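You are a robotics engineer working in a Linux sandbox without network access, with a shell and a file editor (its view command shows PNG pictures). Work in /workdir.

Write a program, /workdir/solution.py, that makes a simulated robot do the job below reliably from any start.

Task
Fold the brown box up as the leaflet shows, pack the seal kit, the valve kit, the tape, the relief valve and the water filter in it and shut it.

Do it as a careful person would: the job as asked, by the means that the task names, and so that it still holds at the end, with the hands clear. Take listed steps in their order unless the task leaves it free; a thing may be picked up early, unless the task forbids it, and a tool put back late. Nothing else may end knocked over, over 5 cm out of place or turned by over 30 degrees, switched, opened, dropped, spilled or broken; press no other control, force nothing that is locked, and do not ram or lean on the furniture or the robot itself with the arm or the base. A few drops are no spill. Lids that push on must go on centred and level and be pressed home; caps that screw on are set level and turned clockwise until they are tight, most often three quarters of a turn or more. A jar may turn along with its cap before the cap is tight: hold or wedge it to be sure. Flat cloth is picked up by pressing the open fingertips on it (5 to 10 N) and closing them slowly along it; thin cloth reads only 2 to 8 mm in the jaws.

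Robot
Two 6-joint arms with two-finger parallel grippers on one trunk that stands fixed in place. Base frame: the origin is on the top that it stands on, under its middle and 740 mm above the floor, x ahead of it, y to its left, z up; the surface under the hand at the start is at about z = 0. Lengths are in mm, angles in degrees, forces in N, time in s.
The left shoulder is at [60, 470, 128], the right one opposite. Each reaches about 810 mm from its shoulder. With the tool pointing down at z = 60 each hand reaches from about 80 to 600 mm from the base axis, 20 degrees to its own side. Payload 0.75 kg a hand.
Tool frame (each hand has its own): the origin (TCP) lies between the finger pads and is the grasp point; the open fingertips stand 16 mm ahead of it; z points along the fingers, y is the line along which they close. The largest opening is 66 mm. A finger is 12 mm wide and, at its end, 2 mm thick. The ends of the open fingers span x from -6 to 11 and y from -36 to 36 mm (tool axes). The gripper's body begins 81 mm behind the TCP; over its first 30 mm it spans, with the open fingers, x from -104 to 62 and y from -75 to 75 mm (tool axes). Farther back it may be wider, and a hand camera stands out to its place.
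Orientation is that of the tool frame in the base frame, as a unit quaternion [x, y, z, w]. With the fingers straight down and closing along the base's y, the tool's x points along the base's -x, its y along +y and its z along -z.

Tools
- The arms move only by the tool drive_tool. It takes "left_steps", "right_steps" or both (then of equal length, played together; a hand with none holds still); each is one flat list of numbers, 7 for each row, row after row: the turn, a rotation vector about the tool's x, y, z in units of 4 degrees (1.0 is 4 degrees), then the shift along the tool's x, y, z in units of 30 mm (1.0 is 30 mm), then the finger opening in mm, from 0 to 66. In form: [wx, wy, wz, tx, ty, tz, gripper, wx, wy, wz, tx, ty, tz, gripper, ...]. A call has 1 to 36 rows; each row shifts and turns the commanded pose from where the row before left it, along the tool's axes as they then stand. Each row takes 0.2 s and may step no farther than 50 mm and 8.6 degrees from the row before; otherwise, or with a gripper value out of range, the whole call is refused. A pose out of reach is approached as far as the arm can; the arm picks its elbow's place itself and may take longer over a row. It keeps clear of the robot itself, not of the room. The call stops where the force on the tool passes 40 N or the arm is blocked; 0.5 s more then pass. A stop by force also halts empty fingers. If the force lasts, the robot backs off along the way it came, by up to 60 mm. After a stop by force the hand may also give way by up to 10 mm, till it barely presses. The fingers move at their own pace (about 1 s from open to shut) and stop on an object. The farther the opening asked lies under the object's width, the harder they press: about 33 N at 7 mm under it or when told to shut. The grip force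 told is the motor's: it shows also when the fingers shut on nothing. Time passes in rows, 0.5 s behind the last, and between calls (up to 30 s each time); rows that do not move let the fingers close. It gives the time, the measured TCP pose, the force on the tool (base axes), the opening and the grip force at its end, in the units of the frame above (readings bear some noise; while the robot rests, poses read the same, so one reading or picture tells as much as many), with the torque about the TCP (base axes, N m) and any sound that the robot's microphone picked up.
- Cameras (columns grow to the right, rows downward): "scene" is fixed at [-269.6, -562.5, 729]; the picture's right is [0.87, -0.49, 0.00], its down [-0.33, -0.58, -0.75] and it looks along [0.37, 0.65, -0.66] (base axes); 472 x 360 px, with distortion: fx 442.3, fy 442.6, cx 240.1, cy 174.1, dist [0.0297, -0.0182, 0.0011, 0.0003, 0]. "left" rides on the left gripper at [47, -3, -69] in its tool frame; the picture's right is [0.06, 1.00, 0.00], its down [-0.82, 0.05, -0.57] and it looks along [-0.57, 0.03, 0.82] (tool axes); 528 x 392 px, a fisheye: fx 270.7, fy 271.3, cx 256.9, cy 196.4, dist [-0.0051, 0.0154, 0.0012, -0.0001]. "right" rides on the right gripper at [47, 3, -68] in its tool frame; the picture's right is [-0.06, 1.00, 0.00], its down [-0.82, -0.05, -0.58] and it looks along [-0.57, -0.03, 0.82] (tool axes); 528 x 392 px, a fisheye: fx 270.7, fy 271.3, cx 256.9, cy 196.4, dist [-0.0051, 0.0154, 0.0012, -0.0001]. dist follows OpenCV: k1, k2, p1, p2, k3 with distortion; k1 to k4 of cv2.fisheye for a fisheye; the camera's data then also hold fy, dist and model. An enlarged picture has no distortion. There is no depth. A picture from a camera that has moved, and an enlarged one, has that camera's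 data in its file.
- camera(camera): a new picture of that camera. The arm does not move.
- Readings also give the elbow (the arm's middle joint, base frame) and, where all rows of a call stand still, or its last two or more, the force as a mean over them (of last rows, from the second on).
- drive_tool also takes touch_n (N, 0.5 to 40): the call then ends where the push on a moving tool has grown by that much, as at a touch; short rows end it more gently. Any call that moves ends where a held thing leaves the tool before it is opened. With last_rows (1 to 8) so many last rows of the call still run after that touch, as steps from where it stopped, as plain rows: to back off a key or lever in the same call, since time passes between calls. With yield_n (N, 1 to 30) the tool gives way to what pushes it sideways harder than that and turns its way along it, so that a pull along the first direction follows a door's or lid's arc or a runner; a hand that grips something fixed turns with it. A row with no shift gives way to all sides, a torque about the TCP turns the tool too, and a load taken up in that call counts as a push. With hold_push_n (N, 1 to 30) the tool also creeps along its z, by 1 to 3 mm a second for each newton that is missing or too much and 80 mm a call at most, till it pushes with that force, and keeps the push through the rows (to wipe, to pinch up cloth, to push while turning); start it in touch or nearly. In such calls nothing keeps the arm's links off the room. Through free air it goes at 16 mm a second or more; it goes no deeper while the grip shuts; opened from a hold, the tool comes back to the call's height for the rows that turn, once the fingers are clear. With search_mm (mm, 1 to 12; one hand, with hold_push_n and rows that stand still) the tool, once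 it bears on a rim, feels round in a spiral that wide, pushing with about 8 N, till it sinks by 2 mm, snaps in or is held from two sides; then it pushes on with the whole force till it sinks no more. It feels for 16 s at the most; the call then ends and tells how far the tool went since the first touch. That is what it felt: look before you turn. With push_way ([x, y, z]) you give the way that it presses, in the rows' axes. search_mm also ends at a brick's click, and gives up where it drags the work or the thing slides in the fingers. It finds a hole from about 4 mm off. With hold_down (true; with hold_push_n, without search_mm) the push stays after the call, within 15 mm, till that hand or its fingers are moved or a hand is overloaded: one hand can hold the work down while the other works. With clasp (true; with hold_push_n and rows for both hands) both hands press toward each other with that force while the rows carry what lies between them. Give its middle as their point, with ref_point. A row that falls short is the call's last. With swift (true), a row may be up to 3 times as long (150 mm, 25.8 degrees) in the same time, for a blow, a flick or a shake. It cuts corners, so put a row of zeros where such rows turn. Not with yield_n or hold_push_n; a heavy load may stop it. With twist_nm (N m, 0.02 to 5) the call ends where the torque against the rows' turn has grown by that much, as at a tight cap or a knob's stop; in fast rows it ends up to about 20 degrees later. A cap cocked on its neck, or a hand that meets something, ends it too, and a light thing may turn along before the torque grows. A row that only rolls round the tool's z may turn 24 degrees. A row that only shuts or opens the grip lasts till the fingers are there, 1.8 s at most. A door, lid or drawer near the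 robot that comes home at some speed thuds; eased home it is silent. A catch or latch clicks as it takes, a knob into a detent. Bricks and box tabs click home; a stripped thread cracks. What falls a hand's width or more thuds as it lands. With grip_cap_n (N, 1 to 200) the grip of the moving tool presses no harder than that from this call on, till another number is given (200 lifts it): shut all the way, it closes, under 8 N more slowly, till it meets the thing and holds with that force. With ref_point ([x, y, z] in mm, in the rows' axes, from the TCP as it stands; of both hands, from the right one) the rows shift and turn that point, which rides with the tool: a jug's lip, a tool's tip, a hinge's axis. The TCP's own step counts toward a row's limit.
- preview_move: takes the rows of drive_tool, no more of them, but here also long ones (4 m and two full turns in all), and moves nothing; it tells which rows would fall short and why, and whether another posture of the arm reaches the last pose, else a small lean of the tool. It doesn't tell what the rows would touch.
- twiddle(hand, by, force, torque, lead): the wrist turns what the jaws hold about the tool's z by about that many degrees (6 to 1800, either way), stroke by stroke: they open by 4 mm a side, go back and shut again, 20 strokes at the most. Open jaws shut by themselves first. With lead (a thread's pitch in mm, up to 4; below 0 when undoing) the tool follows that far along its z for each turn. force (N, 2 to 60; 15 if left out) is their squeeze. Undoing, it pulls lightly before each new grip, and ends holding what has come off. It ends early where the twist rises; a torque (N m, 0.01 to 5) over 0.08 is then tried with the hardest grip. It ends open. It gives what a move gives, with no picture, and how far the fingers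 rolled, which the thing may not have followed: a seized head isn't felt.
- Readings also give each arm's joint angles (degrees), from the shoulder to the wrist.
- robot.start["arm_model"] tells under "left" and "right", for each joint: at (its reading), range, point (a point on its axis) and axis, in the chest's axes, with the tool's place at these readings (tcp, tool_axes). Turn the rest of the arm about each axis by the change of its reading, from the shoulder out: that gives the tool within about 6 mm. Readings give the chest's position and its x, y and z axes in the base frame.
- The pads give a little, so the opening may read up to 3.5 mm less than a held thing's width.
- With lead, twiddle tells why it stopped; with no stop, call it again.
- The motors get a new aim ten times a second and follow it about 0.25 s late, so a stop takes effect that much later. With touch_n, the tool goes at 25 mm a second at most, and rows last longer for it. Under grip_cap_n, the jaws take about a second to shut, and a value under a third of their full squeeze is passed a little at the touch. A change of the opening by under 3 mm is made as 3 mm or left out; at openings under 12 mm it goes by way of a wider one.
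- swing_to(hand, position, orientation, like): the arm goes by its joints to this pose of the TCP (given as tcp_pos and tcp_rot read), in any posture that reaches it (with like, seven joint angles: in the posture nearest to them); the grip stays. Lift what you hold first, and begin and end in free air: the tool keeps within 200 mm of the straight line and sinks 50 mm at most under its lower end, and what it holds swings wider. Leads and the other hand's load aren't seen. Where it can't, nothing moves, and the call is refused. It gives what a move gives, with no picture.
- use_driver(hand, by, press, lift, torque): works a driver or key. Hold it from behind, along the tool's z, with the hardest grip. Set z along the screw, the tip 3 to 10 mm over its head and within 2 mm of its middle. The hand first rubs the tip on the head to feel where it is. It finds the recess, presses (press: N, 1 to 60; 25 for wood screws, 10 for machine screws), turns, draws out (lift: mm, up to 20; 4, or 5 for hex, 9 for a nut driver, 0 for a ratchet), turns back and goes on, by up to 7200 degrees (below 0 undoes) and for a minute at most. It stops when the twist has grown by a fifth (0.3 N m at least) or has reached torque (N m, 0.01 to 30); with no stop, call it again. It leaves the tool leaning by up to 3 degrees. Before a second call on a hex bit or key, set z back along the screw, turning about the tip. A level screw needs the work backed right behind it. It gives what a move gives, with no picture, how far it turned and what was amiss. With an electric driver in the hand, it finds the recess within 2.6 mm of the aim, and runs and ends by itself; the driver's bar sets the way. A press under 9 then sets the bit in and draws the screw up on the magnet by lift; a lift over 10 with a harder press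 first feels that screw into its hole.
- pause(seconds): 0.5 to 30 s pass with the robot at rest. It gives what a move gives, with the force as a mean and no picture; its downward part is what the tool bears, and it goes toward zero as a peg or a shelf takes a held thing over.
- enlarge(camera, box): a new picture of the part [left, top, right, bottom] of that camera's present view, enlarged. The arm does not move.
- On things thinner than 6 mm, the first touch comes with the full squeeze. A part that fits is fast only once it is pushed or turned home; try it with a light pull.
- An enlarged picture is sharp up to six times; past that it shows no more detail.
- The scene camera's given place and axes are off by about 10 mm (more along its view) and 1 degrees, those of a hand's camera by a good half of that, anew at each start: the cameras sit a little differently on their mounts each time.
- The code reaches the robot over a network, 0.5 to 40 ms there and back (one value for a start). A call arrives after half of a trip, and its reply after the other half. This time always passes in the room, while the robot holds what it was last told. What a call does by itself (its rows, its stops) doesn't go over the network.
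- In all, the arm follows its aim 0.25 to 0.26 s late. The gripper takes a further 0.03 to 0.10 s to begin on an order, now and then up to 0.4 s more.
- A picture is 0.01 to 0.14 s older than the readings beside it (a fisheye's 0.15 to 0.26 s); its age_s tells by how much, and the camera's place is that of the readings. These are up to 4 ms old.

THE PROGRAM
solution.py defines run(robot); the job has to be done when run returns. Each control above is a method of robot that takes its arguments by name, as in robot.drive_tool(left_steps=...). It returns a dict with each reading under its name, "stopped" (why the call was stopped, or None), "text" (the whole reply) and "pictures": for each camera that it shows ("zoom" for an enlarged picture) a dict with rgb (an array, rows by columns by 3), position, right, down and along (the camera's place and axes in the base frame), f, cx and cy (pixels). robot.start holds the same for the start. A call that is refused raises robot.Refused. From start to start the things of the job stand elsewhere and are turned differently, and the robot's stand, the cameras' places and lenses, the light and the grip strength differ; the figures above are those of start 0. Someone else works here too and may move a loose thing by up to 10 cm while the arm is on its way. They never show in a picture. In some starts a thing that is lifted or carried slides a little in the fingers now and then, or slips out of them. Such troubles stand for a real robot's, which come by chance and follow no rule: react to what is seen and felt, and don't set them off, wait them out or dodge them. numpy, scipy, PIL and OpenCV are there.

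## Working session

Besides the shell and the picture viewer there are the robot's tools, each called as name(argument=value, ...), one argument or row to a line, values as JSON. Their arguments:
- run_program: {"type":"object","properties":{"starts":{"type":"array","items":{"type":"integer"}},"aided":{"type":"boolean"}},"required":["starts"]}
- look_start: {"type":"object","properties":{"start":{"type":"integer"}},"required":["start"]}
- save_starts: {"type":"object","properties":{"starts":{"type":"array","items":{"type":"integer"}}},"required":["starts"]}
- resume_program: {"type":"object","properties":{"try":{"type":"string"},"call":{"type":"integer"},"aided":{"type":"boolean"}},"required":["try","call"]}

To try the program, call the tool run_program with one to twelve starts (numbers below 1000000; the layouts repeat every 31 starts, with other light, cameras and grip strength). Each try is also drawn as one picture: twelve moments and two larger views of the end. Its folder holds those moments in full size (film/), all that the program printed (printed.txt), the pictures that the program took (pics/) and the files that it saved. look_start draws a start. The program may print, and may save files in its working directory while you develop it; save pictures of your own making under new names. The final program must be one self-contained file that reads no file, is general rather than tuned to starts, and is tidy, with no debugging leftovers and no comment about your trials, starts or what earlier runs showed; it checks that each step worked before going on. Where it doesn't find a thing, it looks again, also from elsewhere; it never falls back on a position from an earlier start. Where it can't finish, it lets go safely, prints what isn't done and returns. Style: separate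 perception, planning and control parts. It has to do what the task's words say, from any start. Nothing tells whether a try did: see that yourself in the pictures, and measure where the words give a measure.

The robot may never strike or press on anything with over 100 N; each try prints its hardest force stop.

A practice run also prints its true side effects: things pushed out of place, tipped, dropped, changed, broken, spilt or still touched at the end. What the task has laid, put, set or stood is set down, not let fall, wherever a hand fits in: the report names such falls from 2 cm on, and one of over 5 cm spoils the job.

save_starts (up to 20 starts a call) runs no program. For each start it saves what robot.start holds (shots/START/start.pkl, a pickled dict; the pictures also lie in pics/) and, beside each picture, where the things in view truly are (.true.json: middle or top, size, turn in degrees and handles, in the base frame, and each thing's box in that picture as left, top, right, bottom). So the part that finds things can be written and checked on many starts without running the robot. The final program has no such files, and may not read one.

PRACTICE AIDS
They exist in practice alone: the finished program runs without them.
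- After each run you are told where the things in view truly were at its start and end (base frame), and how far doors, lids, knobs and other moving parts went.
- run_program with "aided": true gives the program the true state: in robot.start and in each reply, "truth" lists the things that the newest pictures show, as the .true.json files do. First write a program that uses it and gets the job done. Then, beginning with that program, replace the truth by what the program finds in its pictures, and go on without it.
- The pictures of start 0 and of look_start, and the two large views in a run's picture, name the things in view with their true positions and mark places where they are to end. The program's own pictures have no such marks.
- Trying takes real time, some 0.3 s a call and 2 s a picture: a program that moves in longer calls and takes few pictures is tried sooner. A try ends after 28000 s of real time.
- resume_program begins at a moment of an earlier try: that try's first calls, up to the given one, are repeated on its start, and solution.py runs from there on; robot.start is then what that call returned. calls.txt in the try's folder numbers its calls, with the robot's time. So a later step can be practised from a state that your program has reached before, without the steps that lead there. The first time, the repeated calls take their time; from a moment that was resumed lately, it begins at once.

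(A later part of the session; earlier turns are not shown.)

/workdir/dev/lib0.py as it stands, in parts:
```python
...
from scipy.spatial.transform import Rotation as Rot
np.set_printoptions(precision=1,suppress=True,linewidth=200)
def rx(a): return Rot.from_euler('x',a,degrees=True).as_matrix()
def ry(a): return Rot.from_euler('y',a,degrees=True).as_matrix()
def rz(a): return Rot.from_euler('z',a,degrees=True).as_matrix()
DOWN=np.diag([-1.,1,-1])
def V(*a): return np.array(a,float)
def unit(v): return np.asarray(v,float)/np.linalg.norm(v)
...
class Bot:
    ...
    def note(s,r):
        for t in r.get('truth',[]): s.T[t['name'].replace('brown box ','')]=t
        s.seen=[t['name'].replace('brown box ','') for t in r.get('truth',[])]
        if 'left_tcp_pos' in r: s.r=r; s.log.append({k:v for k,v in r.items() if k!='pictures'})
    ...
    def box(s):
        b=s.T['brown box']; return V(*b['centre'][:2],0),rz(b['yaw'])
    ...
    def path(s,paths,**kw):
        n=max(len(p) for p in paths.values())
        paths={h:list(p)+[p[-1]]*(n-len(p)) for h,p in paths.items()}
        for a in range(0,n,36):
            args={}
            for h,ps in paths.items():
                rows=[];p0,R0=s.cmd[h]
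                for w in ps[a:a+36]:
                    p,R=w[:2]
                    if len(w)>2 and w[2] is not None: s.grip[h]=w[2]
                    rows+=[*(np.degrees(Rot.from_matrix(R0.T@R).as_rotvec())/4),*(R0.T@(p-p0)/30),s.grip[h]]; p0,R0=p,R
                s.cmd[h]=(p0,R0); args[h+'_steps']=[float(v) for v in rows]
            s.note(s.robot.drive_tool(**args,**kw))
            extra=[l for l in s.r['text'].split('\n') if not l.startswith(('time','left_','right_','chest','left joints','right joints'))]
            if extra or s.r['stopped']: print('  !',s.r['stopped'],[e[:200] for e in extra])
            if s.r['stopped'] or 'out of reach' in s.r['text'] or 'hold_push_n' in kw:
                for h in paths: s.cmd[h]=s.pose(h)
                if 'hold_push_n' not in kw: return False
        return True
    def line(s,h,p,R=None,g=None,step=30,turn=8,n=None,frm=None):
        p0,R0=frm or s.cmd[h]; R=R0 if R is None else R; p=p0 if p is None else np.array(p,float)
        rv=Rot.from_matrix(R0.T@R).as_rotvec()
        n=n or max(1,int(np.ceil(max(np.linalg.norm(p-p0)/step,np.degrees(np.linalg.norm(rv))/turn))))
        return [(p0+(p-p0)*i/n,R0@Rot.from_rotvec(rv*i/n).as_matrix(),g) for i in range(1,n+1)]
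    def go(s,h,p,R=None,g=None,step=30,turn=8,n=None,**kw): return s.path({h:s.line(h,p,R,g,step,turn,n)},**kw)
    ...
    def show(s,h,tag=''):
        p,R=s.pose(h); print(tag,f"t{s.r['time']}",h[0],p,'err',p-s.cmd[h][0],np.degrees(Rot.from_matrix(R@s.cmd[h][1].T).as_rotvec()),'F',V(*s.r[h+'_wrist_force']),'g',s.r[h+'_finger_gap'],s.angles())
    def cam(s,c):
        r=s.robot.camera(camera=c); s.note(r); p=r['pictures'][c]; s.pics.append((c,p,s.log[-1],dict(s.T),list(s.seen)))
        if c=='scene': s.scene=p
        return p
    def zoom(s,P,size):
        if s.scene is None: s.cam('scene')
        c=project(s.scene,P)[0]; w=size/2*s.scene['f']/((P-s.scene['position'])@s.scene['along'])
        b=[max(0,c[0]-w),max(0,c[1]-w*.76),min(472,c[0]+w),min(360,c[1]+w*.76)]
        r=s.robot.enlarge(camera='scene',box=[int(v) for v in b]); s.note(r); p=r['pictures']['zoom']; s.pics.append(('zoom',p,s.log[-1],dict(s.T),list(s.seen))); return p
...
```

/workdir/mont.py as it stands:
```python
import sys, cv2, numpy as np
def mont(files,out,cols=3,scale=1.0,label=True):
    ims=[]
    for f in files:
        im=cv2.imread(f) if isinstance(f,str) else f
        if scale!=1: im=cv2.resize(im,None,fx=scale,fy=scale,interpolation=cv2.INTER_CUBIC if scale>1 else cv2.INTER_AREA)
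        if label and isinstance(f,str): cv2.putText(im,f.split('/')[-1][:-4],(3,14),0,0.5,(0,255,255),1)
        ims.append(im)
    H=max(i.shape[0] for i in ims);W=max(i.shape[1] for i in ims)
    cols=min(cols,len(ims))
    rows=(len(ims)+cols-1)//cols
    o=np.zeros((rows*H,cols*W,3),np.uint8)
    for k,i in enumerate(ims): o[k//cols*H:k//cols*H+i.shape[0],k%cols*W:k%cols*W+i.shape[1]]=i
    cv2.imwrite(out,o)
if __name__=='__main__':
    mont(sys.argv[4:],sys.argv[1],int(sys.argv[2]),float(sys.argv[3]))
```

run_program(
  starts=[26],
  aided=true,
)

```text
start 26: the program ran to its end; ended at 23 s after 26 calls; force stops 1, the hardest at 42 N; side effects: none; picture: runs/005_start26/film.png
truly, at the start (base frame, mm): brown box middle [70.0, 164.0, 2.0], turned -9.0 degrees; seal kit middle [23.0, -162.0, 22.0], turned 2.0 degrees; brown box inside top [71.0, 165.0, 3.0], turned -9.0 degrees; valve kit middle [30.0, -262.0, 22.0], turned 7.0 degrees; tape middle [123.0, -155.0, 21.0], turned -86.0 degrees; relief valve middle [135.0, -255.0, 23.0], turned -86.0 degrees; water filter middle [216.0, -199.0, 23.0], turned 4.0 degrees; brown box right lid wing middle [224.0, 357.0, 2.0], turned to 0.0 degrees (shut 90.0, open 0.0); spares board middle [111.0, -206.0, 6.0], turned -86.0 degrees; brown box lid flap middle [118.0, 470.0, 2.0], turned to 0.0 degrees (shut 90.0, open 0.0); brown box right back ear middle [218.0, 249.0, 2.0], turned to 0.0 degrees (shut 90.0, open 0.0); brown box lid middle [103.0, 372.0, 2.0], turned to 0.0 degrees (shut 90.0, open 0.0); orange t-shirt middle [617.0, -284.0, 46.0], its own corners (two of the hem, then the upper outer ends) [[518.0, -241.0, 2.0], [550.0, -259.0, 1.0], [520.0, -323.0, 30.0],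 [520.0, -309.0, 4.0]], the middle of its top edge [675.0, -305.0, 79.0], 12% lying open; box leaflet middle [450.0, 70.0, 133.0], turned -81.0 degrees
truly, at the end (base frame, mm): brown box middle [121.0, 158.0, 2.0], turned -6.0 degrees; seal kit middle [23.0, -162.0, 22.0], turned 2.0 degrees; brown box inside top [121.0, 159.0, 3.0], turned -6.0 degrees; valve kit middle [30.0, -262.0, 22.0], turned 7.0 degrees; tape middle [123.0, -155.0, 21.0], turned -86.0 degrees; relief valve middle [135.0, -255.0, 23.0], turned -86.0 degrees; water filter middle [216.0, -199.0, 23.0], turned 4.0 degrees; brown box right side middle [253.0, 143.0, 2.0], turned to 0.1 degrees (shut 90.0, open 0.0); brown box back wall middle [132.0, 265.0, 2.0], turned to 0.0 degrees (shut 90.0, open 0.0); brown box right back ear middle [264.0, 250.0, 2.0], turned to 0.1 degrees (shut 90.0, open 0.0); brown box front wall middle [109.0, 50.0, 2.0], turned to 0.0 degrees (shut 90.0, open 0.0); brown box right front ear middle [241.0, 36.0, 2.0], turned to 0.0 degrees (shut 90.0, open 0.0); brown box wall top middle [106.0, 20.0, 2.0], turned to -0.0 degrees (shut 90.0, open 0.0); brown box inner wall middle [102.0, -9.0, 2.0], turned to -0.0 degrees (shut 90.0, open 0.0); brown box left side middle [-12.0, 172.0, 2.0], turned to 0.0 degrees (shut 90.0, open 0.0); brown box lid middle [143.0, 368.0, 2.0], turned to 0.0 degrees (shut 90.0, open 0.0)
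truly, parts that move: brown box right lid wing turns from 90 (shut) to 0 (open) degrees: 0 at the start, 0 to 0 on the way, 0 at the end; brown box lid flap turns from 90 (shut) to 0 (open) degrees: 0 at the start, 0 to 0 on the way, 0 at the end; brown box right back ear turns from 90 (shut) to 0 (open) degrees: 0 at the start, 0 to 0.1 on the way, 0.1 at the end; brown box lid turns from 90 (shut) to 0 (open) degrees: 0 at the start, 0 to 0 on the way, 0 at the end; brown box back wall turns from 90 (shut) to 0 (open) degrees: -0 at the start, -0 to 0.1 on the way, 0 at the end; brown box right side turns from 90 (shut) to 0 (open) degrees: 0 at the start, 0 to 0.1 on the way, 0.1 at the end; brown box left lid wing turns from 90 (shut) to 0 (open) degrees: 0 at the start, 0 to 0 on the way, 0 at the end; brown box front wall turns from 90 (shut) to 0 (open) degrees: -0 at the start, -0 to -0 on the way, 0 at the end
after the stop); the commanded pose is now the measured one ['stops so far: 1, the hardest at 42 N', 'stopped in row 1 (left hand): the force on the tool passed its limit at 42 N (the readings are from after the stop); the commanded pose is now the measured one']
 t11.9 l [134.4 164.3  19. ] err [0. 0. 0.] [0. 0. 0.] F [-0.5  1.7  0.2] g 0.0 box[69, 163, 2],-9,t0 bw=0 fw=0 iw=-0 ls=0 l=-0 rbe=0 rfe=0 rs=0 wt=-0
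  ! None ['stops so far: 1, the hardest at 42 N']
 t12.7 l [134.3 164.8  18.8] err [-0.1  0.5  2.8] [0.2 0.  0. ] F [0.6 4.3 6.6] g 0.0 box[69, 163, 2],-9,t0 bw=0 fw=0 iw=-0 ls=0 l=-0 rbe=0 rfe=0 rs=0 wt=-0
pause t15.2 l [134.3 164.6  18.8] err [-0.1  0.3  2.8] [0.2 0.  0. ] F [0.6 4.5 6.3] g 0.0 box[69, 162, 2],-9,t0 bw=0 fw=0 iw=-0 ls=0 l=-0 rbe=0 rfe=0 rs=0 wt=-0
  ! None ['stops so far: 1, the hardest at 42 N']
zero t15.9 l [134.3 164.5  18.8] err [-0.1  0.2  2.8] [0.2 0.  0. ] F [-0.4  4.5  5.7] g 0.0 box[69, 162, 2],-9,t0 bw=0 fw=0 iw=-0 ls=0 l=-0 rbe=0 rfe=0 rs=0 wt=-0
  ! None ['stops so far: 1, the hardest at 42 N']
 t16.9 l [137.7 163.6  18.7] err [-6.7 -0.7  2.7] [ 0.   0.2 -0.3] F [-4.8  4.3  6.8] g 0.0 box[73, 161, 2],-9,t0 bw=0 fw=0 iw=-0 ls=0 l=-0 rbe=0 rfe=0 rs=0 wt=-0
  ! None ['stops so far: 1, the hardest at 42 N']
 t17.8 l [147.8 163.4  18.8] err [-6.6 -0.9  2.8] [-0.2  0.1 -0.3] F [-4.9  3.9  6.2] g 0.3 box[82, 160, 2],-8,t0 bw=0 fw=0 iw=-0 ls=0 l=-0 rbe=0 rfe=0 rs=0 wt=-0
  ! None ['stops so far: 1, the hardest at 42 N']
 t18.7 l [158.7 162.6  18.7] err [-5.7 -1.7  2.7] [-0.4  0.2 -0.5] F [-4.4  4.   5.6] g 0.3 box[92, 159, 2],-8,t0 bw=0 fw=0 iw=-0 ls=0 l=-0 rbe=0 rfe=0 rs=0 wt=-0
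  ! None ['stops so far: 1, the hardest at 42 N']
 t19.7 l [167.8 162.4  18.7] err [-6.6 -1.9  2.7] [-0.4  0.2 -0.5] F [-4.1  5.3  6.3] g 0.3 box[101, 158, 2],-7,t0 bw=0 fw=0 iw=-0 ls=0 l=-0 rbe=0 rfe=0 rs=0 wt=-0
  ! None ['stops so far: 1, the hardest at 42 N']
 t20.6 l [177.8 162.4  18.8] err [-6.6 -1.9  2.8] [-0.4  0.4 -0.5] F [-4.8  4.7  6.8] g 0.3 box[110, 158, 2],-7,t0 bw=0 fw=0 iw=-0 ls=0 l=-0 rbe=0 rfe=0 rs=0 wt=-0
  ! None ['stops so far: 1, the hardest at 42 N']
 t21.5 l [188.5 162.7  18.6] err [-5.9 -1.6  2.6] [-0.4  0.4 -0.5] F [-3.7  4.7  5. ] g 0.3 box[120, 157, 2],-6,t0 bw=0 fw=0 iw=-0 ls=0 l=-0 rbe=0 rfe=0 rs=0 wt=-0
  ! None ['stops so far: 1, the hardest at 42 N']
 t22.5 l [191.4 166.9  69.3] err [-3.   2.6 -6.7] [ 0.8  0.6 -0.1] F [-0.9 -0.1 -3.7] g 0.0 box[121, 158, 2],-6,t0 bw=0 fw=0 iw=-0 ls=0 l=0 rbe=0 rfe=0 rs=0 wt=-0
real 47
```

```bash
cd /workdir; cat > last.sh <<'EOF'
#!/bin/bash
# usage: last.sh cols scale  -> prints log of the newest run and makes view/a.png
d=$(ls -d /workdir/runs/* | tail -1); echo $d $(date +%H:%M); cut -c1-${W:-220} $d/printed.txt | tail -${N:-60}
f=$(ls $d/pics/*.png | grep -v /000_ | tail -${P:-12}); [ -n "$f" ] && python3 /workdir/mont.py /workdir/view/a.png ${1:-3} ${2:-1} $f
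EOF
chmod +x last.sh; ./last.sh 3 1
```

```text
/workdir/runs/005_start26 08:31
 t4.7 l [133.5 168.2  99. ] err [ 3.5  4.2 -1. ] [ 0.6 -1.1  0.6] F [0.9 1.  2.3] g 0.0 box[70, 164, 2],-9,t0 bw=-0 fw=-0 iw=-0 ls=0 l=0 rbe=0 rfe=-0 rs=0 wt=-0
 t5.8 l [133.9 165.8  29.8] err [ 3.9  1.8 -0.2] [ 0.3 -1.   0.3] F [ 0.3 -1.2  2.2] g 0.0 box[70, 164, 2],-9,t0 bw=-0 fw=-0 iw=-0 ls=0 l=0 rbe=0 rfe=-0 rs=0 wt=-0
 t6.6 l [134.  165.3  26.7] err [ 4.   1.3 -0.3] [ 0.2 -1.1  0.3] F [-1.1  0.4  3.1] g 0.0 box[70, 164, 2],-9,t0 bw=-0 fw=-0 iw=-0 ls=0 l=0 rbe=0 rfe=-0 rs=0 wt=-0
 t7.3 l [133.7 165.2  23.7] err [ 3.7  1.2 -0.3] [ 0.2 -1.1  0.2] F [ 0.9 -0.1  2.1] g 0.0 box[70, 164, 2],-9,t0 bw=-0 fw=-0 iw=-0 ls=0 l=0 rbe=0 rfe=-0 rs=0 wt=-0
 t8.0 l [133.9 165.1  20.7] err [ 3.9  1.1 -0.3] [ 0.3 -1.   0.2] F [-0.2 -0.6  2. ] g 0.0 box[70, 164, 2],-9,t0 bw=-0 fw=-0 iw=-0 ls=0 l=0 rbe=0 rfe=-0 rs=0 wt=-0
 t8.8 l [133.8 165.1  18.8] err [3.8 1.1 0.8] [ 0.2 -1.1  0.2] F [0.1 0.5 7.6] g 0.0 box[70, 164, 2],-9,t0 bw=0 fw=0 iw=0 ls=0 l=-0 rbe=0 rfe=0 rs=0 wt=0
 t9.5 l [133.8 165.1  18.7] err [3.8 1.1 3.7] [ 0.2 -1.1  0.2] F [-0.7  3.4 15.6] g 0.0 box[70, 164, 2],-9,t0 bw=0 fw=0 iw=-0 ls=0 l=-0 rbe=0 rfe=0 rs=0 wt=-0
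 t10.2 l [133.9 165.1  18.6] err [3.9 1.1 6.6] [ 0.1 -1.1  0.2] F [-1.4  5.4 23.9] g 0.0 box[70, 164, 2],-9,t0 bw=0 fw=0 iw=-0 ls=0 l=-0 rbe=0 rfe=0 rs=0 wt=-0
 t11.0 l [133.9 165.   18.6] err [3.9 1.  9.6] [ 0.  -1.1  0.2] F [-2.5  9.7 35.1] g 0.0 box[71, 163, 2],-9,t0 bw=0 fw=0 iw=-0 ls=0 l=-0 rbe=0 rfe=0 rs=0 wt=-0
  ! stopped in row 1 (left hand): the force on the tool passed its limit at 42 N (the readings are from after the stop); the commanded pose is now the measured one ['stops so far: 1, the hardest at 42 N', 'stopped in row
 t11.9 l [134.4 164.3  19. ] err [0. 0. 0.] [0. 0. 0.] F [-0.5  1.7  0.2] g 0.0 box[69, 163, 2],-9,t0 bw=0 fw=0 iw=-0 ls=0 l=-0 rbe=0 rfe=0 rs=0 wt=-0
  ! None ['stops so far: 1, the hardest at 42 N']
 t12.7 l [134.3 164.8  18.8] err [-0.1  0.5  2.8] [0.2 0.  0. ] F [0.6 4.3 6.6] g 0.0 box[69, 163, 2],-9,t0 bw=0 fw=0 iw=-0 ls=0 l=-0 rbe=0 rfe=0 rs=0 wt=-0
pause t15.2 l [134.3 164.6  18.8] err [-0.1  0.3  2.8] [0.2 0.  0. ] F [0.6 4.5 6.3] g 0.0 box[69, 162, 2],-9,t0 bw=0 fw=0 iw=-0 ls=0 l=-0 rbe=0 rfe=0 rs=0 wt=-0
  ! None ['stops so far: 1, the hardest at 42 N']
zero t15.9 l [134.3 164.5  18.8] err [-0.1  0.2  2.8] [0.2 0.  0. ] F [-0.4  4.5  5.7] g 0.0 box[69, 162, 2],-9,t0 bw=0 fw=0 iw=-0 ls=0 l=-0 rbe=0 rfe=0 rs=0 wt=-0
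  ! None ['stops so far: 1, the hardest at 42 N']
 t16.9 l [137.7 163.6  18.7] err [-6.7 -0.7  2.7] [ 0.   0.2 -0.3] F [-4.8  4.3  6.8] g 0.0 box[73, 161, 2],-9,t0 bw=0 fw=0 iw=-0 ls=0 l=-0 rbe=0 rfe=0 rs=0 wt=-0
  ! None ['stops so far: 1, the hardest at 42 N']
 t17.8 l [147.8 163.4  18.8] err [-6.6 -0.9  2.8] [-0.2  0.1 -0.3] F [-4.9  3.9  6.2] g 0.3 box[82, 160, 2],-8,t0 bw=0 fw=0 iw=-0 ls=0 l=-0 rbe=0 rfe=0 rs=0 wt=-0
  ! None ['stops so far: 1, the hardest at 42 N']
 t18.7 l [158.7 162.6  18.7] err [-5.7 -1.7  2.7] [-0.4  0.2 -0.5] F [-4.4  4.   5.6] g 0.3 box[92, 159, 2],-8,t0 bw=0 fw=0 iw=-0 ls=0 l=-0 rbe=0 rfe=0 rs=0 wt=-0
  ! None ['stops so far: 1, the hardest at 42 N']
 t19.7 l [167.8 162.4  18.7] err [-6.6 -1.9  2.7] [-0.4  0.2 -0.5] F [-4.1  5.3  6.3] g 0.3 box[101, 158, 2],-7,t0 bw=0 fw=0 iw=-0 ls=0 l=-0 rbe=0 rfe=0 rs=0 wt=-0
  ! None ['stops so far: 1, the hardest at 42 N']
 t20.6 l [177.8 162.4  18.8] err [-6.6 -1.9  2.8] [-0.4  0.4 -0.5] F [-4.8  4.7  6.8] g 0.3 box[110, 158, 2],-7,t0 bw=0 fw=0 iw=-0 ls=0 l=-0 rbe=0 rfe=0 rs=0 wt=-0
  ! None ['stops so far: 1, the hardest at 42 N']
 t21.5 l [188.5 162.7  18.6] err [-5.9 -1.6  2.6] [-0.4  0.4 -0.5] F [-3.7  4.7  5. ] g 0.3 box[120, 157, 2],-6,t0 bw=0 fw=0 iw=-0 ls=0 l=-0 rbe=0 rfe=0 rs=0 wt=-0
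  ! None ['stops so far: 1, the hardest at 42 N']
 t22.5 l [191.4 166.9  69.3] err [-3.   2.6 -6.7] [ 0.8  0.6 -0.1] F [-0.9 -0.1 -3.7] g 0.0 box[121, 158, 2],-6,t0 bw=0 fw=0 iw=-0 ls=0 l=0 rbe=0 rfe=0 rs=0 wt=-0
real 47
```

View /workdir/view/a.png

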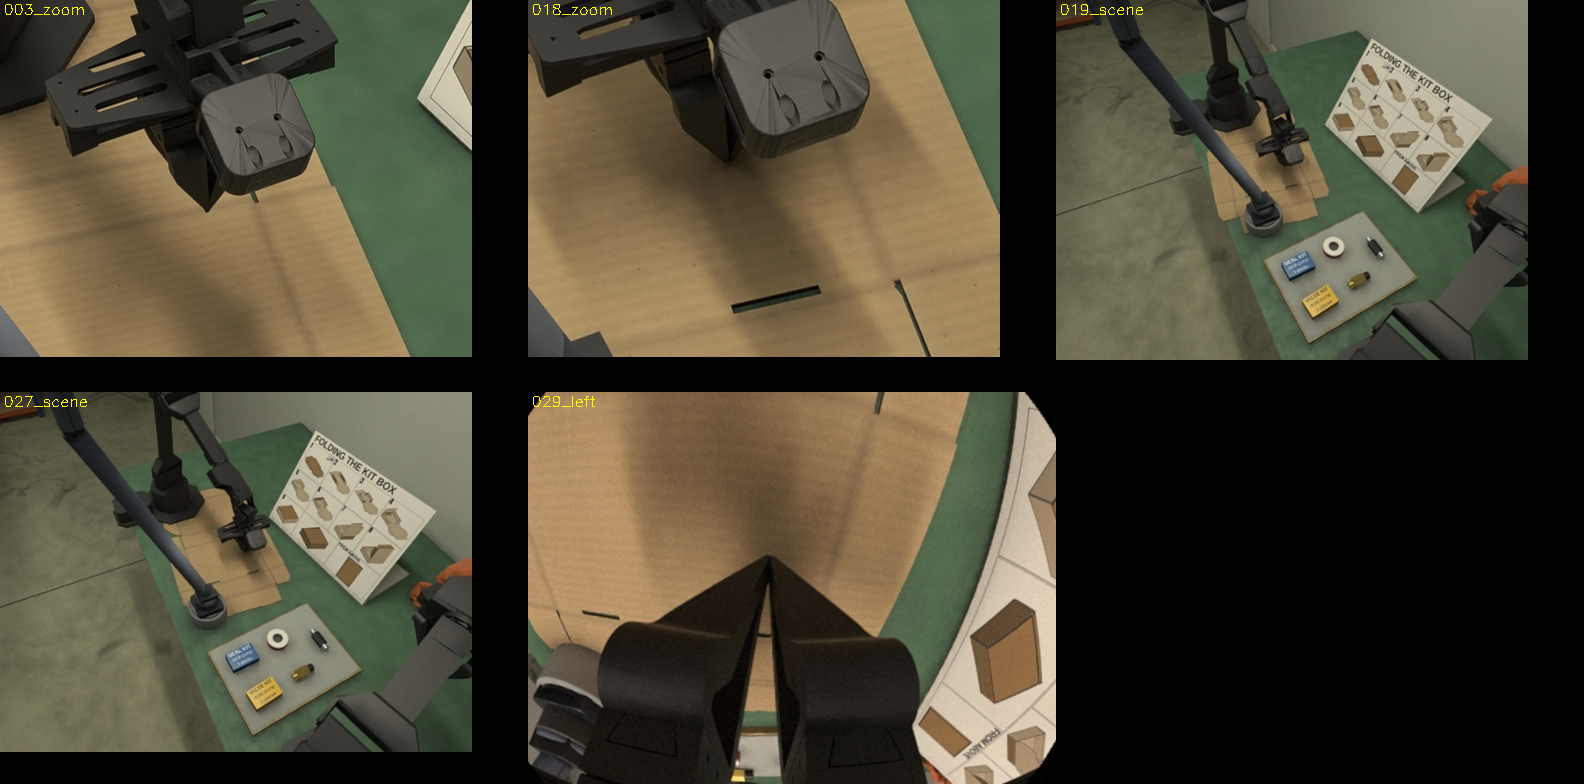

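```bash
cd /workdir
python3 - <<'EOF'
s=open('dev/lib0.py').read()
s=s.replace("np.set_printoptions(precision=1,suppress=True,linewidth=200)","""np.set_printoptions(precision=1,suppress=True,linewidth=200)
import builtins
def print(*a):
    with open('out.txt','a') as f: builtins.print(*a,file=f)""")
s=s.replace("'right joints'))]","'right joints','stops so far','stopped in'))]")
open('dev/lib0.py','w').write(s)
EOF
sed -i 's#\$d/printed.txt#$(find $d -name out.txt)#' last.sh
cat > dev/e.py <<'EOF'
def exp(b):
    b.cam('scene'); c,B=b.box()
    b.cmd['left']=(V(194.4,164.3,76),rz(-90)@DOWN)
    W=lambda *p: c+B@V(*p)
    RL=B@ry(25)@rz(-90)@DOWN
    tip=lambda p,R,off=0: p-R@V(0,off,16)
    b.go('left',tip(W(175,30,60),RL),RL,0)
    RR=rz(88)@ry(-40)@DOWN
    b.go('right',V(130,-150,200),RR,0)
    b.go('right',tip(W(20,-60,25),RR),RR,0); b.show('right')
    b.go('right',tip(W(20,-60,-8),RR),RR,0,step=5); b.show('right')
    h='left'
    b.go(h,tip(W(175,30,10),RL)); b.show(h)
    b.go(h,tip(W(175,30,-2),RL),step=4); b.show(h)
    b.zoom(W(130,20,20),260)
    for x in (168,162,158,154,150):
        b.go(h,tip(W(x,30,-2),RL),step=4); b.show(h,x)
    for a in range(10,131,10):
        r=44; b.go(h,tip(W(106.5+r*np.cos(np.radians(a)),30,r*np.sin(np.radians(a))),RL),step=4); b.show(h,a)
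        if a in(30,90,130): b.zoom(W(130,20,20),260)
    b.go(h,tip(W(170,30,50),RL),step=10); b.show(h)
    for i in range(3):
        b.note(b.robot.pause(seconds=3)); b.show(h)
    b.zoom(W(130,20,20),260)
    b.cam('left')
EOF
cat dev/lib0.py dev/e.py > solution.py
```

```text
(no output)
```

resume_program(
  try="005_start26",
  call=26,
  aided=true,
)

```text
start 26: the program ran to its end; ended at 64 s after 35 calls; force stops 1, the hardest at 42 N; side effects: kit box is still touched; picture: runs/006_start26/film.png
truly, at the start (base frame, mm): brown box middle [70.0, 164.0, 2.0], turned -9.0 degrees; seal kit middle [23.0, -162.0, 22.0], turned 2.0 degrees; brown box inside top [71.0, 165.0, 3.0], turned -9.0 degrees; valve kit middle [30.0, -262.0, 22.0], turned 7.0 degrees; tape middle [123.0, -155.0, 21.0], turned -86.0 degrees; relief valve middle [135.0, -255.0, 23.0], turned -86.0 degrees; water filter middle [216.0, -199.0, 23.0], turned 4.0 degrees; brown box right lid wing middle [224.0, 357.0, 2.0], turned to 0.0 degrees (shut 90.0, open 0.0); spares board middle [111.0, -206.0, 6.0], turned -86.0 degrees; brown box lid flap middle [118.0, 470.0, 2.0], turned to 0.0 degrees (shut 90.0, open 0.0); brown box right back ear middle [218.0, 249.0, 2.0], turned to 0.0 degrees (shut 90.0, open 0.0); brown box lid middle [103.0, 372.0, 2.0], turned to 0.0 degrees (shut 90.0, open 0.0); orange t-shirt middle [617.0, -284.0, 46.0], its own corners (two of the hem, then the upper outer ends) [[518.0, -241.0, 2.0], [550.0, -259.0, 1.0], [520.0, -323.0, 30.0], [520.0, -309.0, 4.0]], the middle of its top edge [675.0, -305.0, 79.0], 12% lying open; box leaflet middle [450.0, 70.0, 133.0], turned -81.0 degrees
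truly, at the end (base frame, mm): brown box middle [120.0, 173.0, 2.0], turned -5.0 degrees; seal kit middle [23.0, -162.0, 22.0], turned 2.0 degrees; brown box inside top [120.0, 175.0, 3.0], turned -5.0 degrees; valve kit middle [30.0, -262.0, 22.0], turned 7.0 degrees; tape middle [123.0, -155.0, 21.0], turned -86.0 degrees; relief valve middle [135.0, -255.0, 23.0], turned -86.0 degrees; water filter middle [216.0, -199.0, 23.0], turned 4.0 degrees; brown box front wall middle [110.0, 65.0, 2.0], turned to 0.1 degrees (shut 90.0, open 0.0); brown box wall top middle [107.0, 36.0, 2.0], turned to -0.0 degrees (shut 90.0, open 0.0); brown box right side middle [253.0, 161.0, 2.0], turned to 0.0 degrees (shut 90.0, open 0.0); brown box inner wall middle [105.0, 6.0, 2.0], turned to -0.0 degrees (shut 90.0, open 0.0); brown box right front ear middle [243.0, 54.0, 2.0], turned to 0.0 degrees (shut 90.0, open 0.0); brown box right back ear middle [262.0, 268.0, 2.0], turned to 0.1 degrees (shut 90.0, open 0.0); brown box left front ear middle [-22.0, 78.0, 2.0], turned to 0.0 degrees (shut 90.0, open 0.0); brown box left side middle [-13.0, 185.0, 2.0], turned to 0.0 degrees (shut 90.0, open 0.0); brown box back wall middle [130.0, 281.0, 2.0], turned to -0.0 degrees (shut 90.0, open 0.0)
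truly, parts that move: brown box right lid wing turns from 90 (shut) to 0 (open) degrees: 0 at the start, 0 to 0 on the way, 0 at the end; brown box lid flap turns from 90 (shut) to 0 (open) degrees: 0 at the start, 0 to 0 on the way, 0 at the end; brown box right back ear turns from 90 (shut) to 0 (open) degrees: 0 at the start, 0 to 0.1 on the way, 0.1 at the end; brown box lid turns from 90 (shut) to 0 (open) degrees: 0 at the start, 0 to 0 on the way, 0 at the end; brown box back wall turns from 90 (shut) to 0 (open) degrees: -0 at the start, -0 to 0.1 on the way, -0 at the end; brown box right side turns from 90 (shut) to 0 (open) degrees: 0 at the start, 0 to 0.1 on the way, 0 at the end; brown box left lid wing turns from 90 (shut) to 0 (open) degrees: 0 at the start, 0 to 0 on the way, 0 at the end; brown box front wall turns from 90 (shut) to 0 (open) degrees: -0 at the start, -0 to 0.1 on the way, 0.1 at the end
```

```bash
cd /workdir; ./last.sh 3 1
```

```text
/workdir/runs/006_start26 08:36
 t29.4 r [140.2  79.7  30.9] err [ 5.9 -6.3 -6.4] [-1.2 -0.6  0. ] F [-0.1 -6.7  1.9] g 0.0 box[121, 158, 2],-6,t0 fw=0 iw=-0 lfe=0 ls=0 rbe=0 rfe=0 rs=0 wt=-0
 t31.4 r [142.6  92.7  28.7] err [ 8.3  6.7 24.4] [ 2.5 -1.1 -0.5] F [ -1.9 -11.6  21.1] g 0.0 box[122, 171, 2],-6,t0 fw=0 iw=-0 lfe=0 ls=0 rbe=0 rfe=0 rs=0 wt=-0
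 t32.3 l [306.5 166.   31. ] err [ 1.6 -2.8  6.5] [-0.9 -1.4  0.1] F [ 1.6 -0.4  3.5] g 0.0 box[122, 171, 2],-6,t0 fw=0 iw=-0 lfe=0 ls=0 rbe=0 rfe=0 rs=0 wt=-0
 t33.6 l [306.3 165.4  19.4] err [ 1.4 -3.4  6.9] [-1.  -1.3  0.1] F [ 0.8 -0.6  8.7] g 0.0 box[122, 171, 2],-6,t0 bw=-0 fw=0 iw=-0 lfe=0 ls=0 rbe=0 rfe=0 rs=0 wt=-0
168 t34.6 l [306.  165.8  19.4] err [ 8.1 -3.8  6.9] [-1.6 -2.   0.5] F [ 8.1 -5.5  8.8] g 0.0 box[122, 171, 2],-6,t0 bw=-0 fw=0 iw=-0 lfe=0 ls=0 rbe=0 rfe=0 rs=0 wt=-0
162 t35.5 l [304.6 166.4  19.5] err [12.6 -3.8  7. ] [-2.  -2.4  0.9] F [10.7 -7.6  7.4] g 0.6 box[122, 171, 2],-6,t0 bw=-0 fw=0 iw=-0 lfe=0 ls=0 rbe=0 rfe=0 rs=0 wt=-0
158 t36.3 l [302.4 167.8  19.6] err [14.4 -2.8  7.1] [-2.2 -2.5  1.1] F [11.8 -8.4  9.3] g 0.6 box[122, 171, 2],-6,t0 bw=-0 fw=0 iw=-0 lfe=0 ls=0 rbe=0 rfe=0 rs=0 wt=-0
154 t37.2 l [300.  168.9  19.4] err [16.  -2.1  6.9] [-1.9 -2.4  1.3] F [12.3 -5.4  7.7] g 0.6 box[122, 172, 2],-6,t0 bw=-0 fw=0 iw=-0 lfe=0 ls=0 rbe=0 rfe=0 rs=0 wt=-0
150 t38.1 l [296.7 170.   19.5] err [16.7 -1.4  7. ] [-1.7 -2.3  1.5] F [11.3 -5.9  7.1] g 0.6 box[122, 172, 2],-6,t0 bw=-0 fw=0 iw=-0 lfe=0 ls=0 rbe=0 rfe=0 rs=0 wt=-0
10 t39.3 l [289.7 172.9  19.3] err [ 9.8  1.4 -2.8] [-0.5 -1.4  0.9] F [ 9.6 -4.6 -1.9] g 0.0 box[120, 172, 2],-5,t0 bw=-0 fw=0 iw=-0 lfe=0 ls=0 rbe=0 rfe=0 rs=0 wt=-0
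20 t40.2 l [280.2 172.2  24.7] err [ 2.3  0.5 -4.8] [ 0.1 -0.6  0.1] F [ 4.9 -5.  -2.1] g 0.0 box[120, 173, 2],-5,t0 bw=-0 fw=0 iw=-0 lfe=0 ls=0 rbe=0 rfe=0 rs=0 wt=-0
30 t41.1 l [276.9 172.3  31.8] err [ 2.2  0.3 -4.7] [ 0.1 -0.6  0.1] F [ 5.  -5.  -2.7] g 0.0 box[120, 173, 2],-5,t0 bw=-0 fw=0 iw=-0 lfe=0 ls=0 rbe=0 rfe=0 rs=0 wt=-0
40 t42.1 l [272.2 172.6  38.5] err [ 1.9  0.1 -4.3] [ 0.1 -0.6  0.1] F [ 5.2 -5.6 -2. ] g 0.0 box[120, 173, 2],-5,t0 bw=-0 fw=0 iw=-0 lfe=0 ls=0 rbe=0 rfe=0 rs=0 wt=-0
50 t43.0 l [267.3 172.8  43.7] err [ 2.4 -0.2 -4.5] [-0.  -0.6  0.1] F [ 5.4 -5.3 -2.9] g 0.0 box[120, 173, 2],-5,t0 bw=-0 fw=0 iw=-0 lfe=0 ls=0 rbe=0 rfe=0 rs=0 wt=-0
60 t44.0 l [260.6 173.9  48.1] err [ 1.9  0.2 -4.5] [ 0.1 -0.6  0.1] F [ 6.3 -5.  -1.1] g 0.0 box[120, 173, 2],-5,t0 bw=-0 fw=0 iw=-0 lfe=0 ls=0 rbe=0 rfe=0 rs=0 wt=-0
70 t44.9 l [253.7 174.4  51.7] err [ 2.  -0.  -4.1] [ 0.2 -0.5  0.1] F [ 4.7 -4.7 -1.7] g 0.0 box[120, 173, 2],-5,t0 bw=-0 fw=0 iw=-0 lfe=0 ls=0 rbe=0 rfe=0 rs=0 wt=-0
80 t45.8 l [246.5 175.9  54. ] err [ 2.1  0.7 -3.8] [ 0.1 -0.5 -0. ] F [ 4.7 -4.8 -1.3] g 0.0 box[120, 173, 2],-5,t0 bw=-0 fw=0 iw=-0 lfe=0 ls=0 rbe=0 rfe=0 rs=0 wt=-0
90 t46.8 l [238.8 177.3  54. ] err [ 2.   1.3 -4.5] [ 0.1 -0.5 -0. ] F [ 4.6 -4.8 -2.5] g 0.0 box[120, 173, 2],-5,t0 bw=-0 fw=0 iw=-0 lfe=0 ls=0 rbe=0 rfe=0 rs=0 wt=-0
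100 t47.7 l [231.9 177.4  54.3] err [ 2.7  0.6 -3.5] [ 0.2 -0.6 -0. ] F [ 4.7 -4.6 -1.5] g 0.0 box[120, 173, 2],-5,t0 bw=-0 fw=0 iw=-0 lfe=0 ls=0 rbe=0 rfe=0 rs=0 wt=-0
110 t48.6 l [224.5 177.7  52.4] err [ 2.7  0.1 -3.4] [ 0.1 -0.6 -0. ] F [ 5.  -5.3 -1.1] g 0.0 box[120, 173, 2],-5,t0 bw=-0 fw=0 iw=-0 lfe=0 ls=0 rbe=0 rfe=0 rs=0 wt=-0
120 t49.6 l [216.9 178.3  48.6] err [ 2.  0. -4.] [ 0.1 -0.6 -0. ] F [ 5.5 -4.5 -2.2] g 0.0 box[120, 173, 2],-5,t0 bw=-0 fw=0 iw=-0 lfe=0 ls=0 rbe=0 rfe=0 rs=0 wt=-0
130 t50.5 l [210.8 178.9  44.1] err [ 2.2 -0.1 -4.1] [ 0.1 -0.6 -0. ] F [ 3.8 -4.5 -1.9] g 0.0 box[120, 173, 2],-5,t0 bw=-0 fw=0 iw=-0 lfe=0 ls=0 rbe=0 rfe=0 rs=0 wt=-0
 t53.1 l [296.  169.5  66. ] err [-3.9  0.1  1.5] [-0.2 -0.6  0.1] F [-6.8  4.5 -0.7] g 0.0 box[120, 173, 2],-5,t0 bw=-0 fw=0 iw=-0 lfe=0 ls=0 rbe=0 rfe=0 rs=0 wt=-0
 t56.6 l [296.8 169.3  66.5] err [-3.1 -0.1  2. ] [-0.2 -0.6  0.1] F [-5.6  4.7  0.4] g 0.0 box[120, 173, 2],-5,t0 bw=-0 fw=0 iw=-0 lfe=0 ls=0 rbe=0 rfe=0 rs=0 wt=-0
 t60.1 l [297.3 169.2  66.5] err [-2.6 -0.2  2. ] [-0.3 -0.7  0.2] F [-3.5  2.9  0. ] g 0.0 box[120, 173, 2],-5,t0 bw=-0 fw=0 iw=-0 lfe=0 ls=0 rbe=0 rfe=0 rs=0 wt=-0
 t63.6 l [297.6 168.8  66.2] err [-2.3 -0.6  1.7] [-0.3 -0.8  0.2] F [-3.7  2.3  0.1] g 0.0 box[120, 173, 2],-5,t0 bw=-0 fw=0 iw=-0 lfe=0 ls=0 rbe=0 rfe=0 rs=0 wt=-0
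real 89
```

View /workdir/view/a.png

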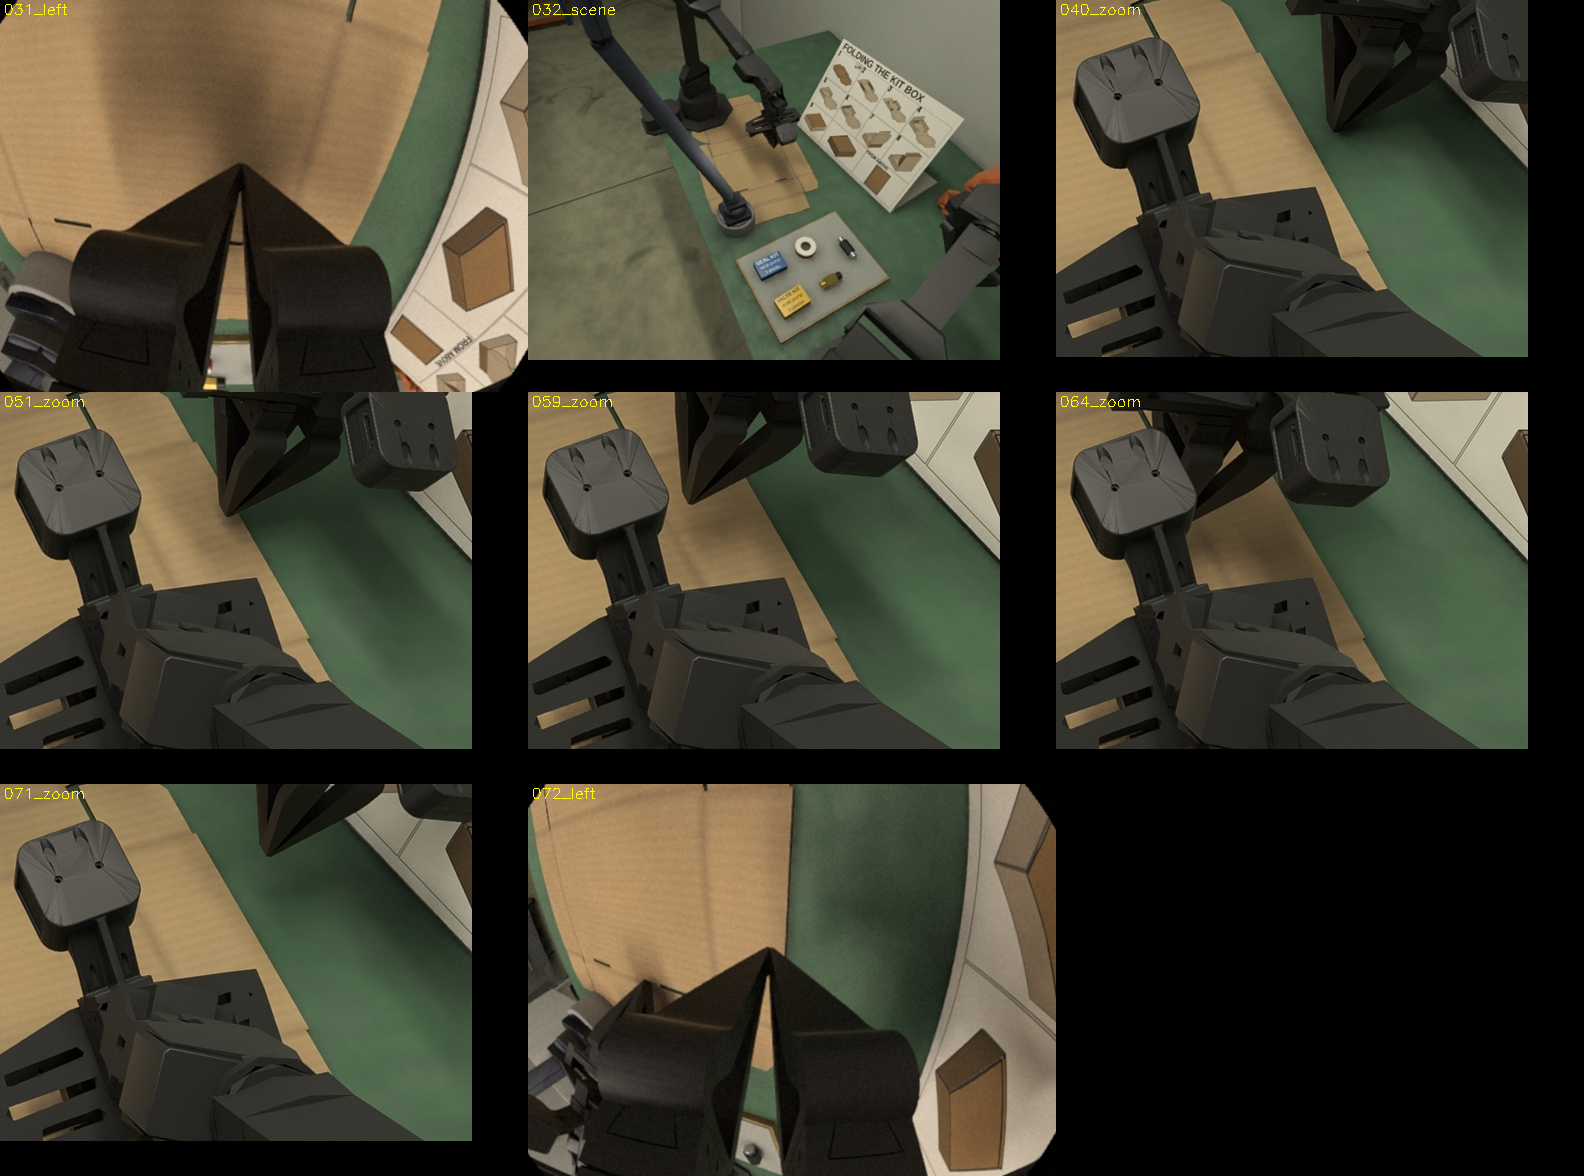

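```bash
cd /workdir; cat > dev/kin.py <<'EOF'
class Kin:
    """Kinematics from arm_model (6 real joints)."""
    def __init__(s,m,chest=(0,0,128.)):
        idx=[0,1,3,4,5,6]
        s.at=np.array(m['at'])[idx]; s.pt=np.array(m['point'])[idx]+chest; s.ax=np.array([unit(a) for a in np.array(m['axis'])[idx]])
        s.rng=np.array(m['range'])[idx]; s.tcp=np.array(m['tcp'])+chest
        u,_,vt=np.linalg.svd(np.array(m['tool_axes']).T); s.R=u@vt
    def fk(s,q,full=False):
        R=np.eye(3);t=np.zeros(3);pts=[];axs=[]
        Rs=Rot.from_rotvec(s.ax*np.radians(q-s.at)[:,None]).as_matrix()
        for j in range(6):
            pts.append(R@s.pt[j]+t);axs.append(R@s.ax[j])
            t=t+R@(s.pt[j]-Rs[j]@s.pt[j]);R=R@Rs[j]
        if full: return R@s.tcp+t,R@s.R,np.array(pts),np.array(axs)
        return R@s.tcp+t,R@s.R
    def ik(s,p,R,q):
        q=np.array(q,float)
        for i in range(60):
            p0,R0,pts,axs=s.fk(q,True)
            e=np.r_[p-p0,200*Rot.from_matrix(R@R0.T).as_rotvec()]
            if np.abs(e).max()<.02: break
            J=np.r_[np.cross(axs,p0-pts).T,200*axs.T]
            d=np.degrees(np.linalg.solve(J.T@J+4*np.eye(6),J.T@e)); d*=min(1,15/np.abs(d).max())
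            q=np.clip(q+d,s.rng[:,0],s.rng[:,1])
        return q,np.abs(e).max()
def q6(r,h): return np.array(r[h+'_joint angles'])[[0,1,3,4,5,6]]
EOF
cat > dev/e.py <<'EOF'
def exp(b):
    c,B=b.box(); W=lambda *p: c+B@V(*p)
    for P in [(0,70,0)]: b.zoom(W(*P),620)
    for P in [(-110,-140,0),(-110,110,0),(-100,270,0),(100,270,0),(110,120,0),(20,-140,0)]: b.zoom(W(*P),200)
    rng=np.random.default_rng(0)
    for h,sy in (('left',1),('right',-1)):
        K=Kin(b.robot.start['arm_model'][h]); home=b.cmd[h]; n=0
        b.go(h,V(280,sy*250,250),rz(-sy*45)@DOWN)
        while n<22:
            p=V(rng.uniform(130,380),rng.uniform(-300,150),rng.uniform(70,240))
            az=np.degrees(np.arctan2(p[1]-sy*470,p[0]-60))
            R=rz(az)@ry(rng.uniform(-55,25))@rx(rng.uniform(-40,40))@rz(rng.uniform(-110,110))@DOWN
            cam=p+R@V(47,0,-69); d=R@V(-.75,0,.66)
            if d[2]>-.4: continue
            hit=cam-d*cam[2]/d[2]
            if np.linalg.norm(hit-W(0,60,0))>170: continue
            q=q6(b.r,h); ok=True
            for w in b.line(h,p,R):
                q2,e=K.ik(w[0],w[1],q)
                if e>.1 or np.abs(q2-q).max()>25 or (w[0]-w[1][:,2]*150)[0]<120: ok=False;break
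                q=q2
            if not ok: continue
            b.go(h,p,R); b.note(b.robot.pause(seconds=.5)); b.show(h); b.cam(h); n+=1
        b.go(h,V(280,sy*250,250),rz(-sy*45)@DOWN); b.go(h,*home)
EOF
cat dev/lib0.py dev/kin.py dev/e.py > solution.py
```

```text
(no output)
```

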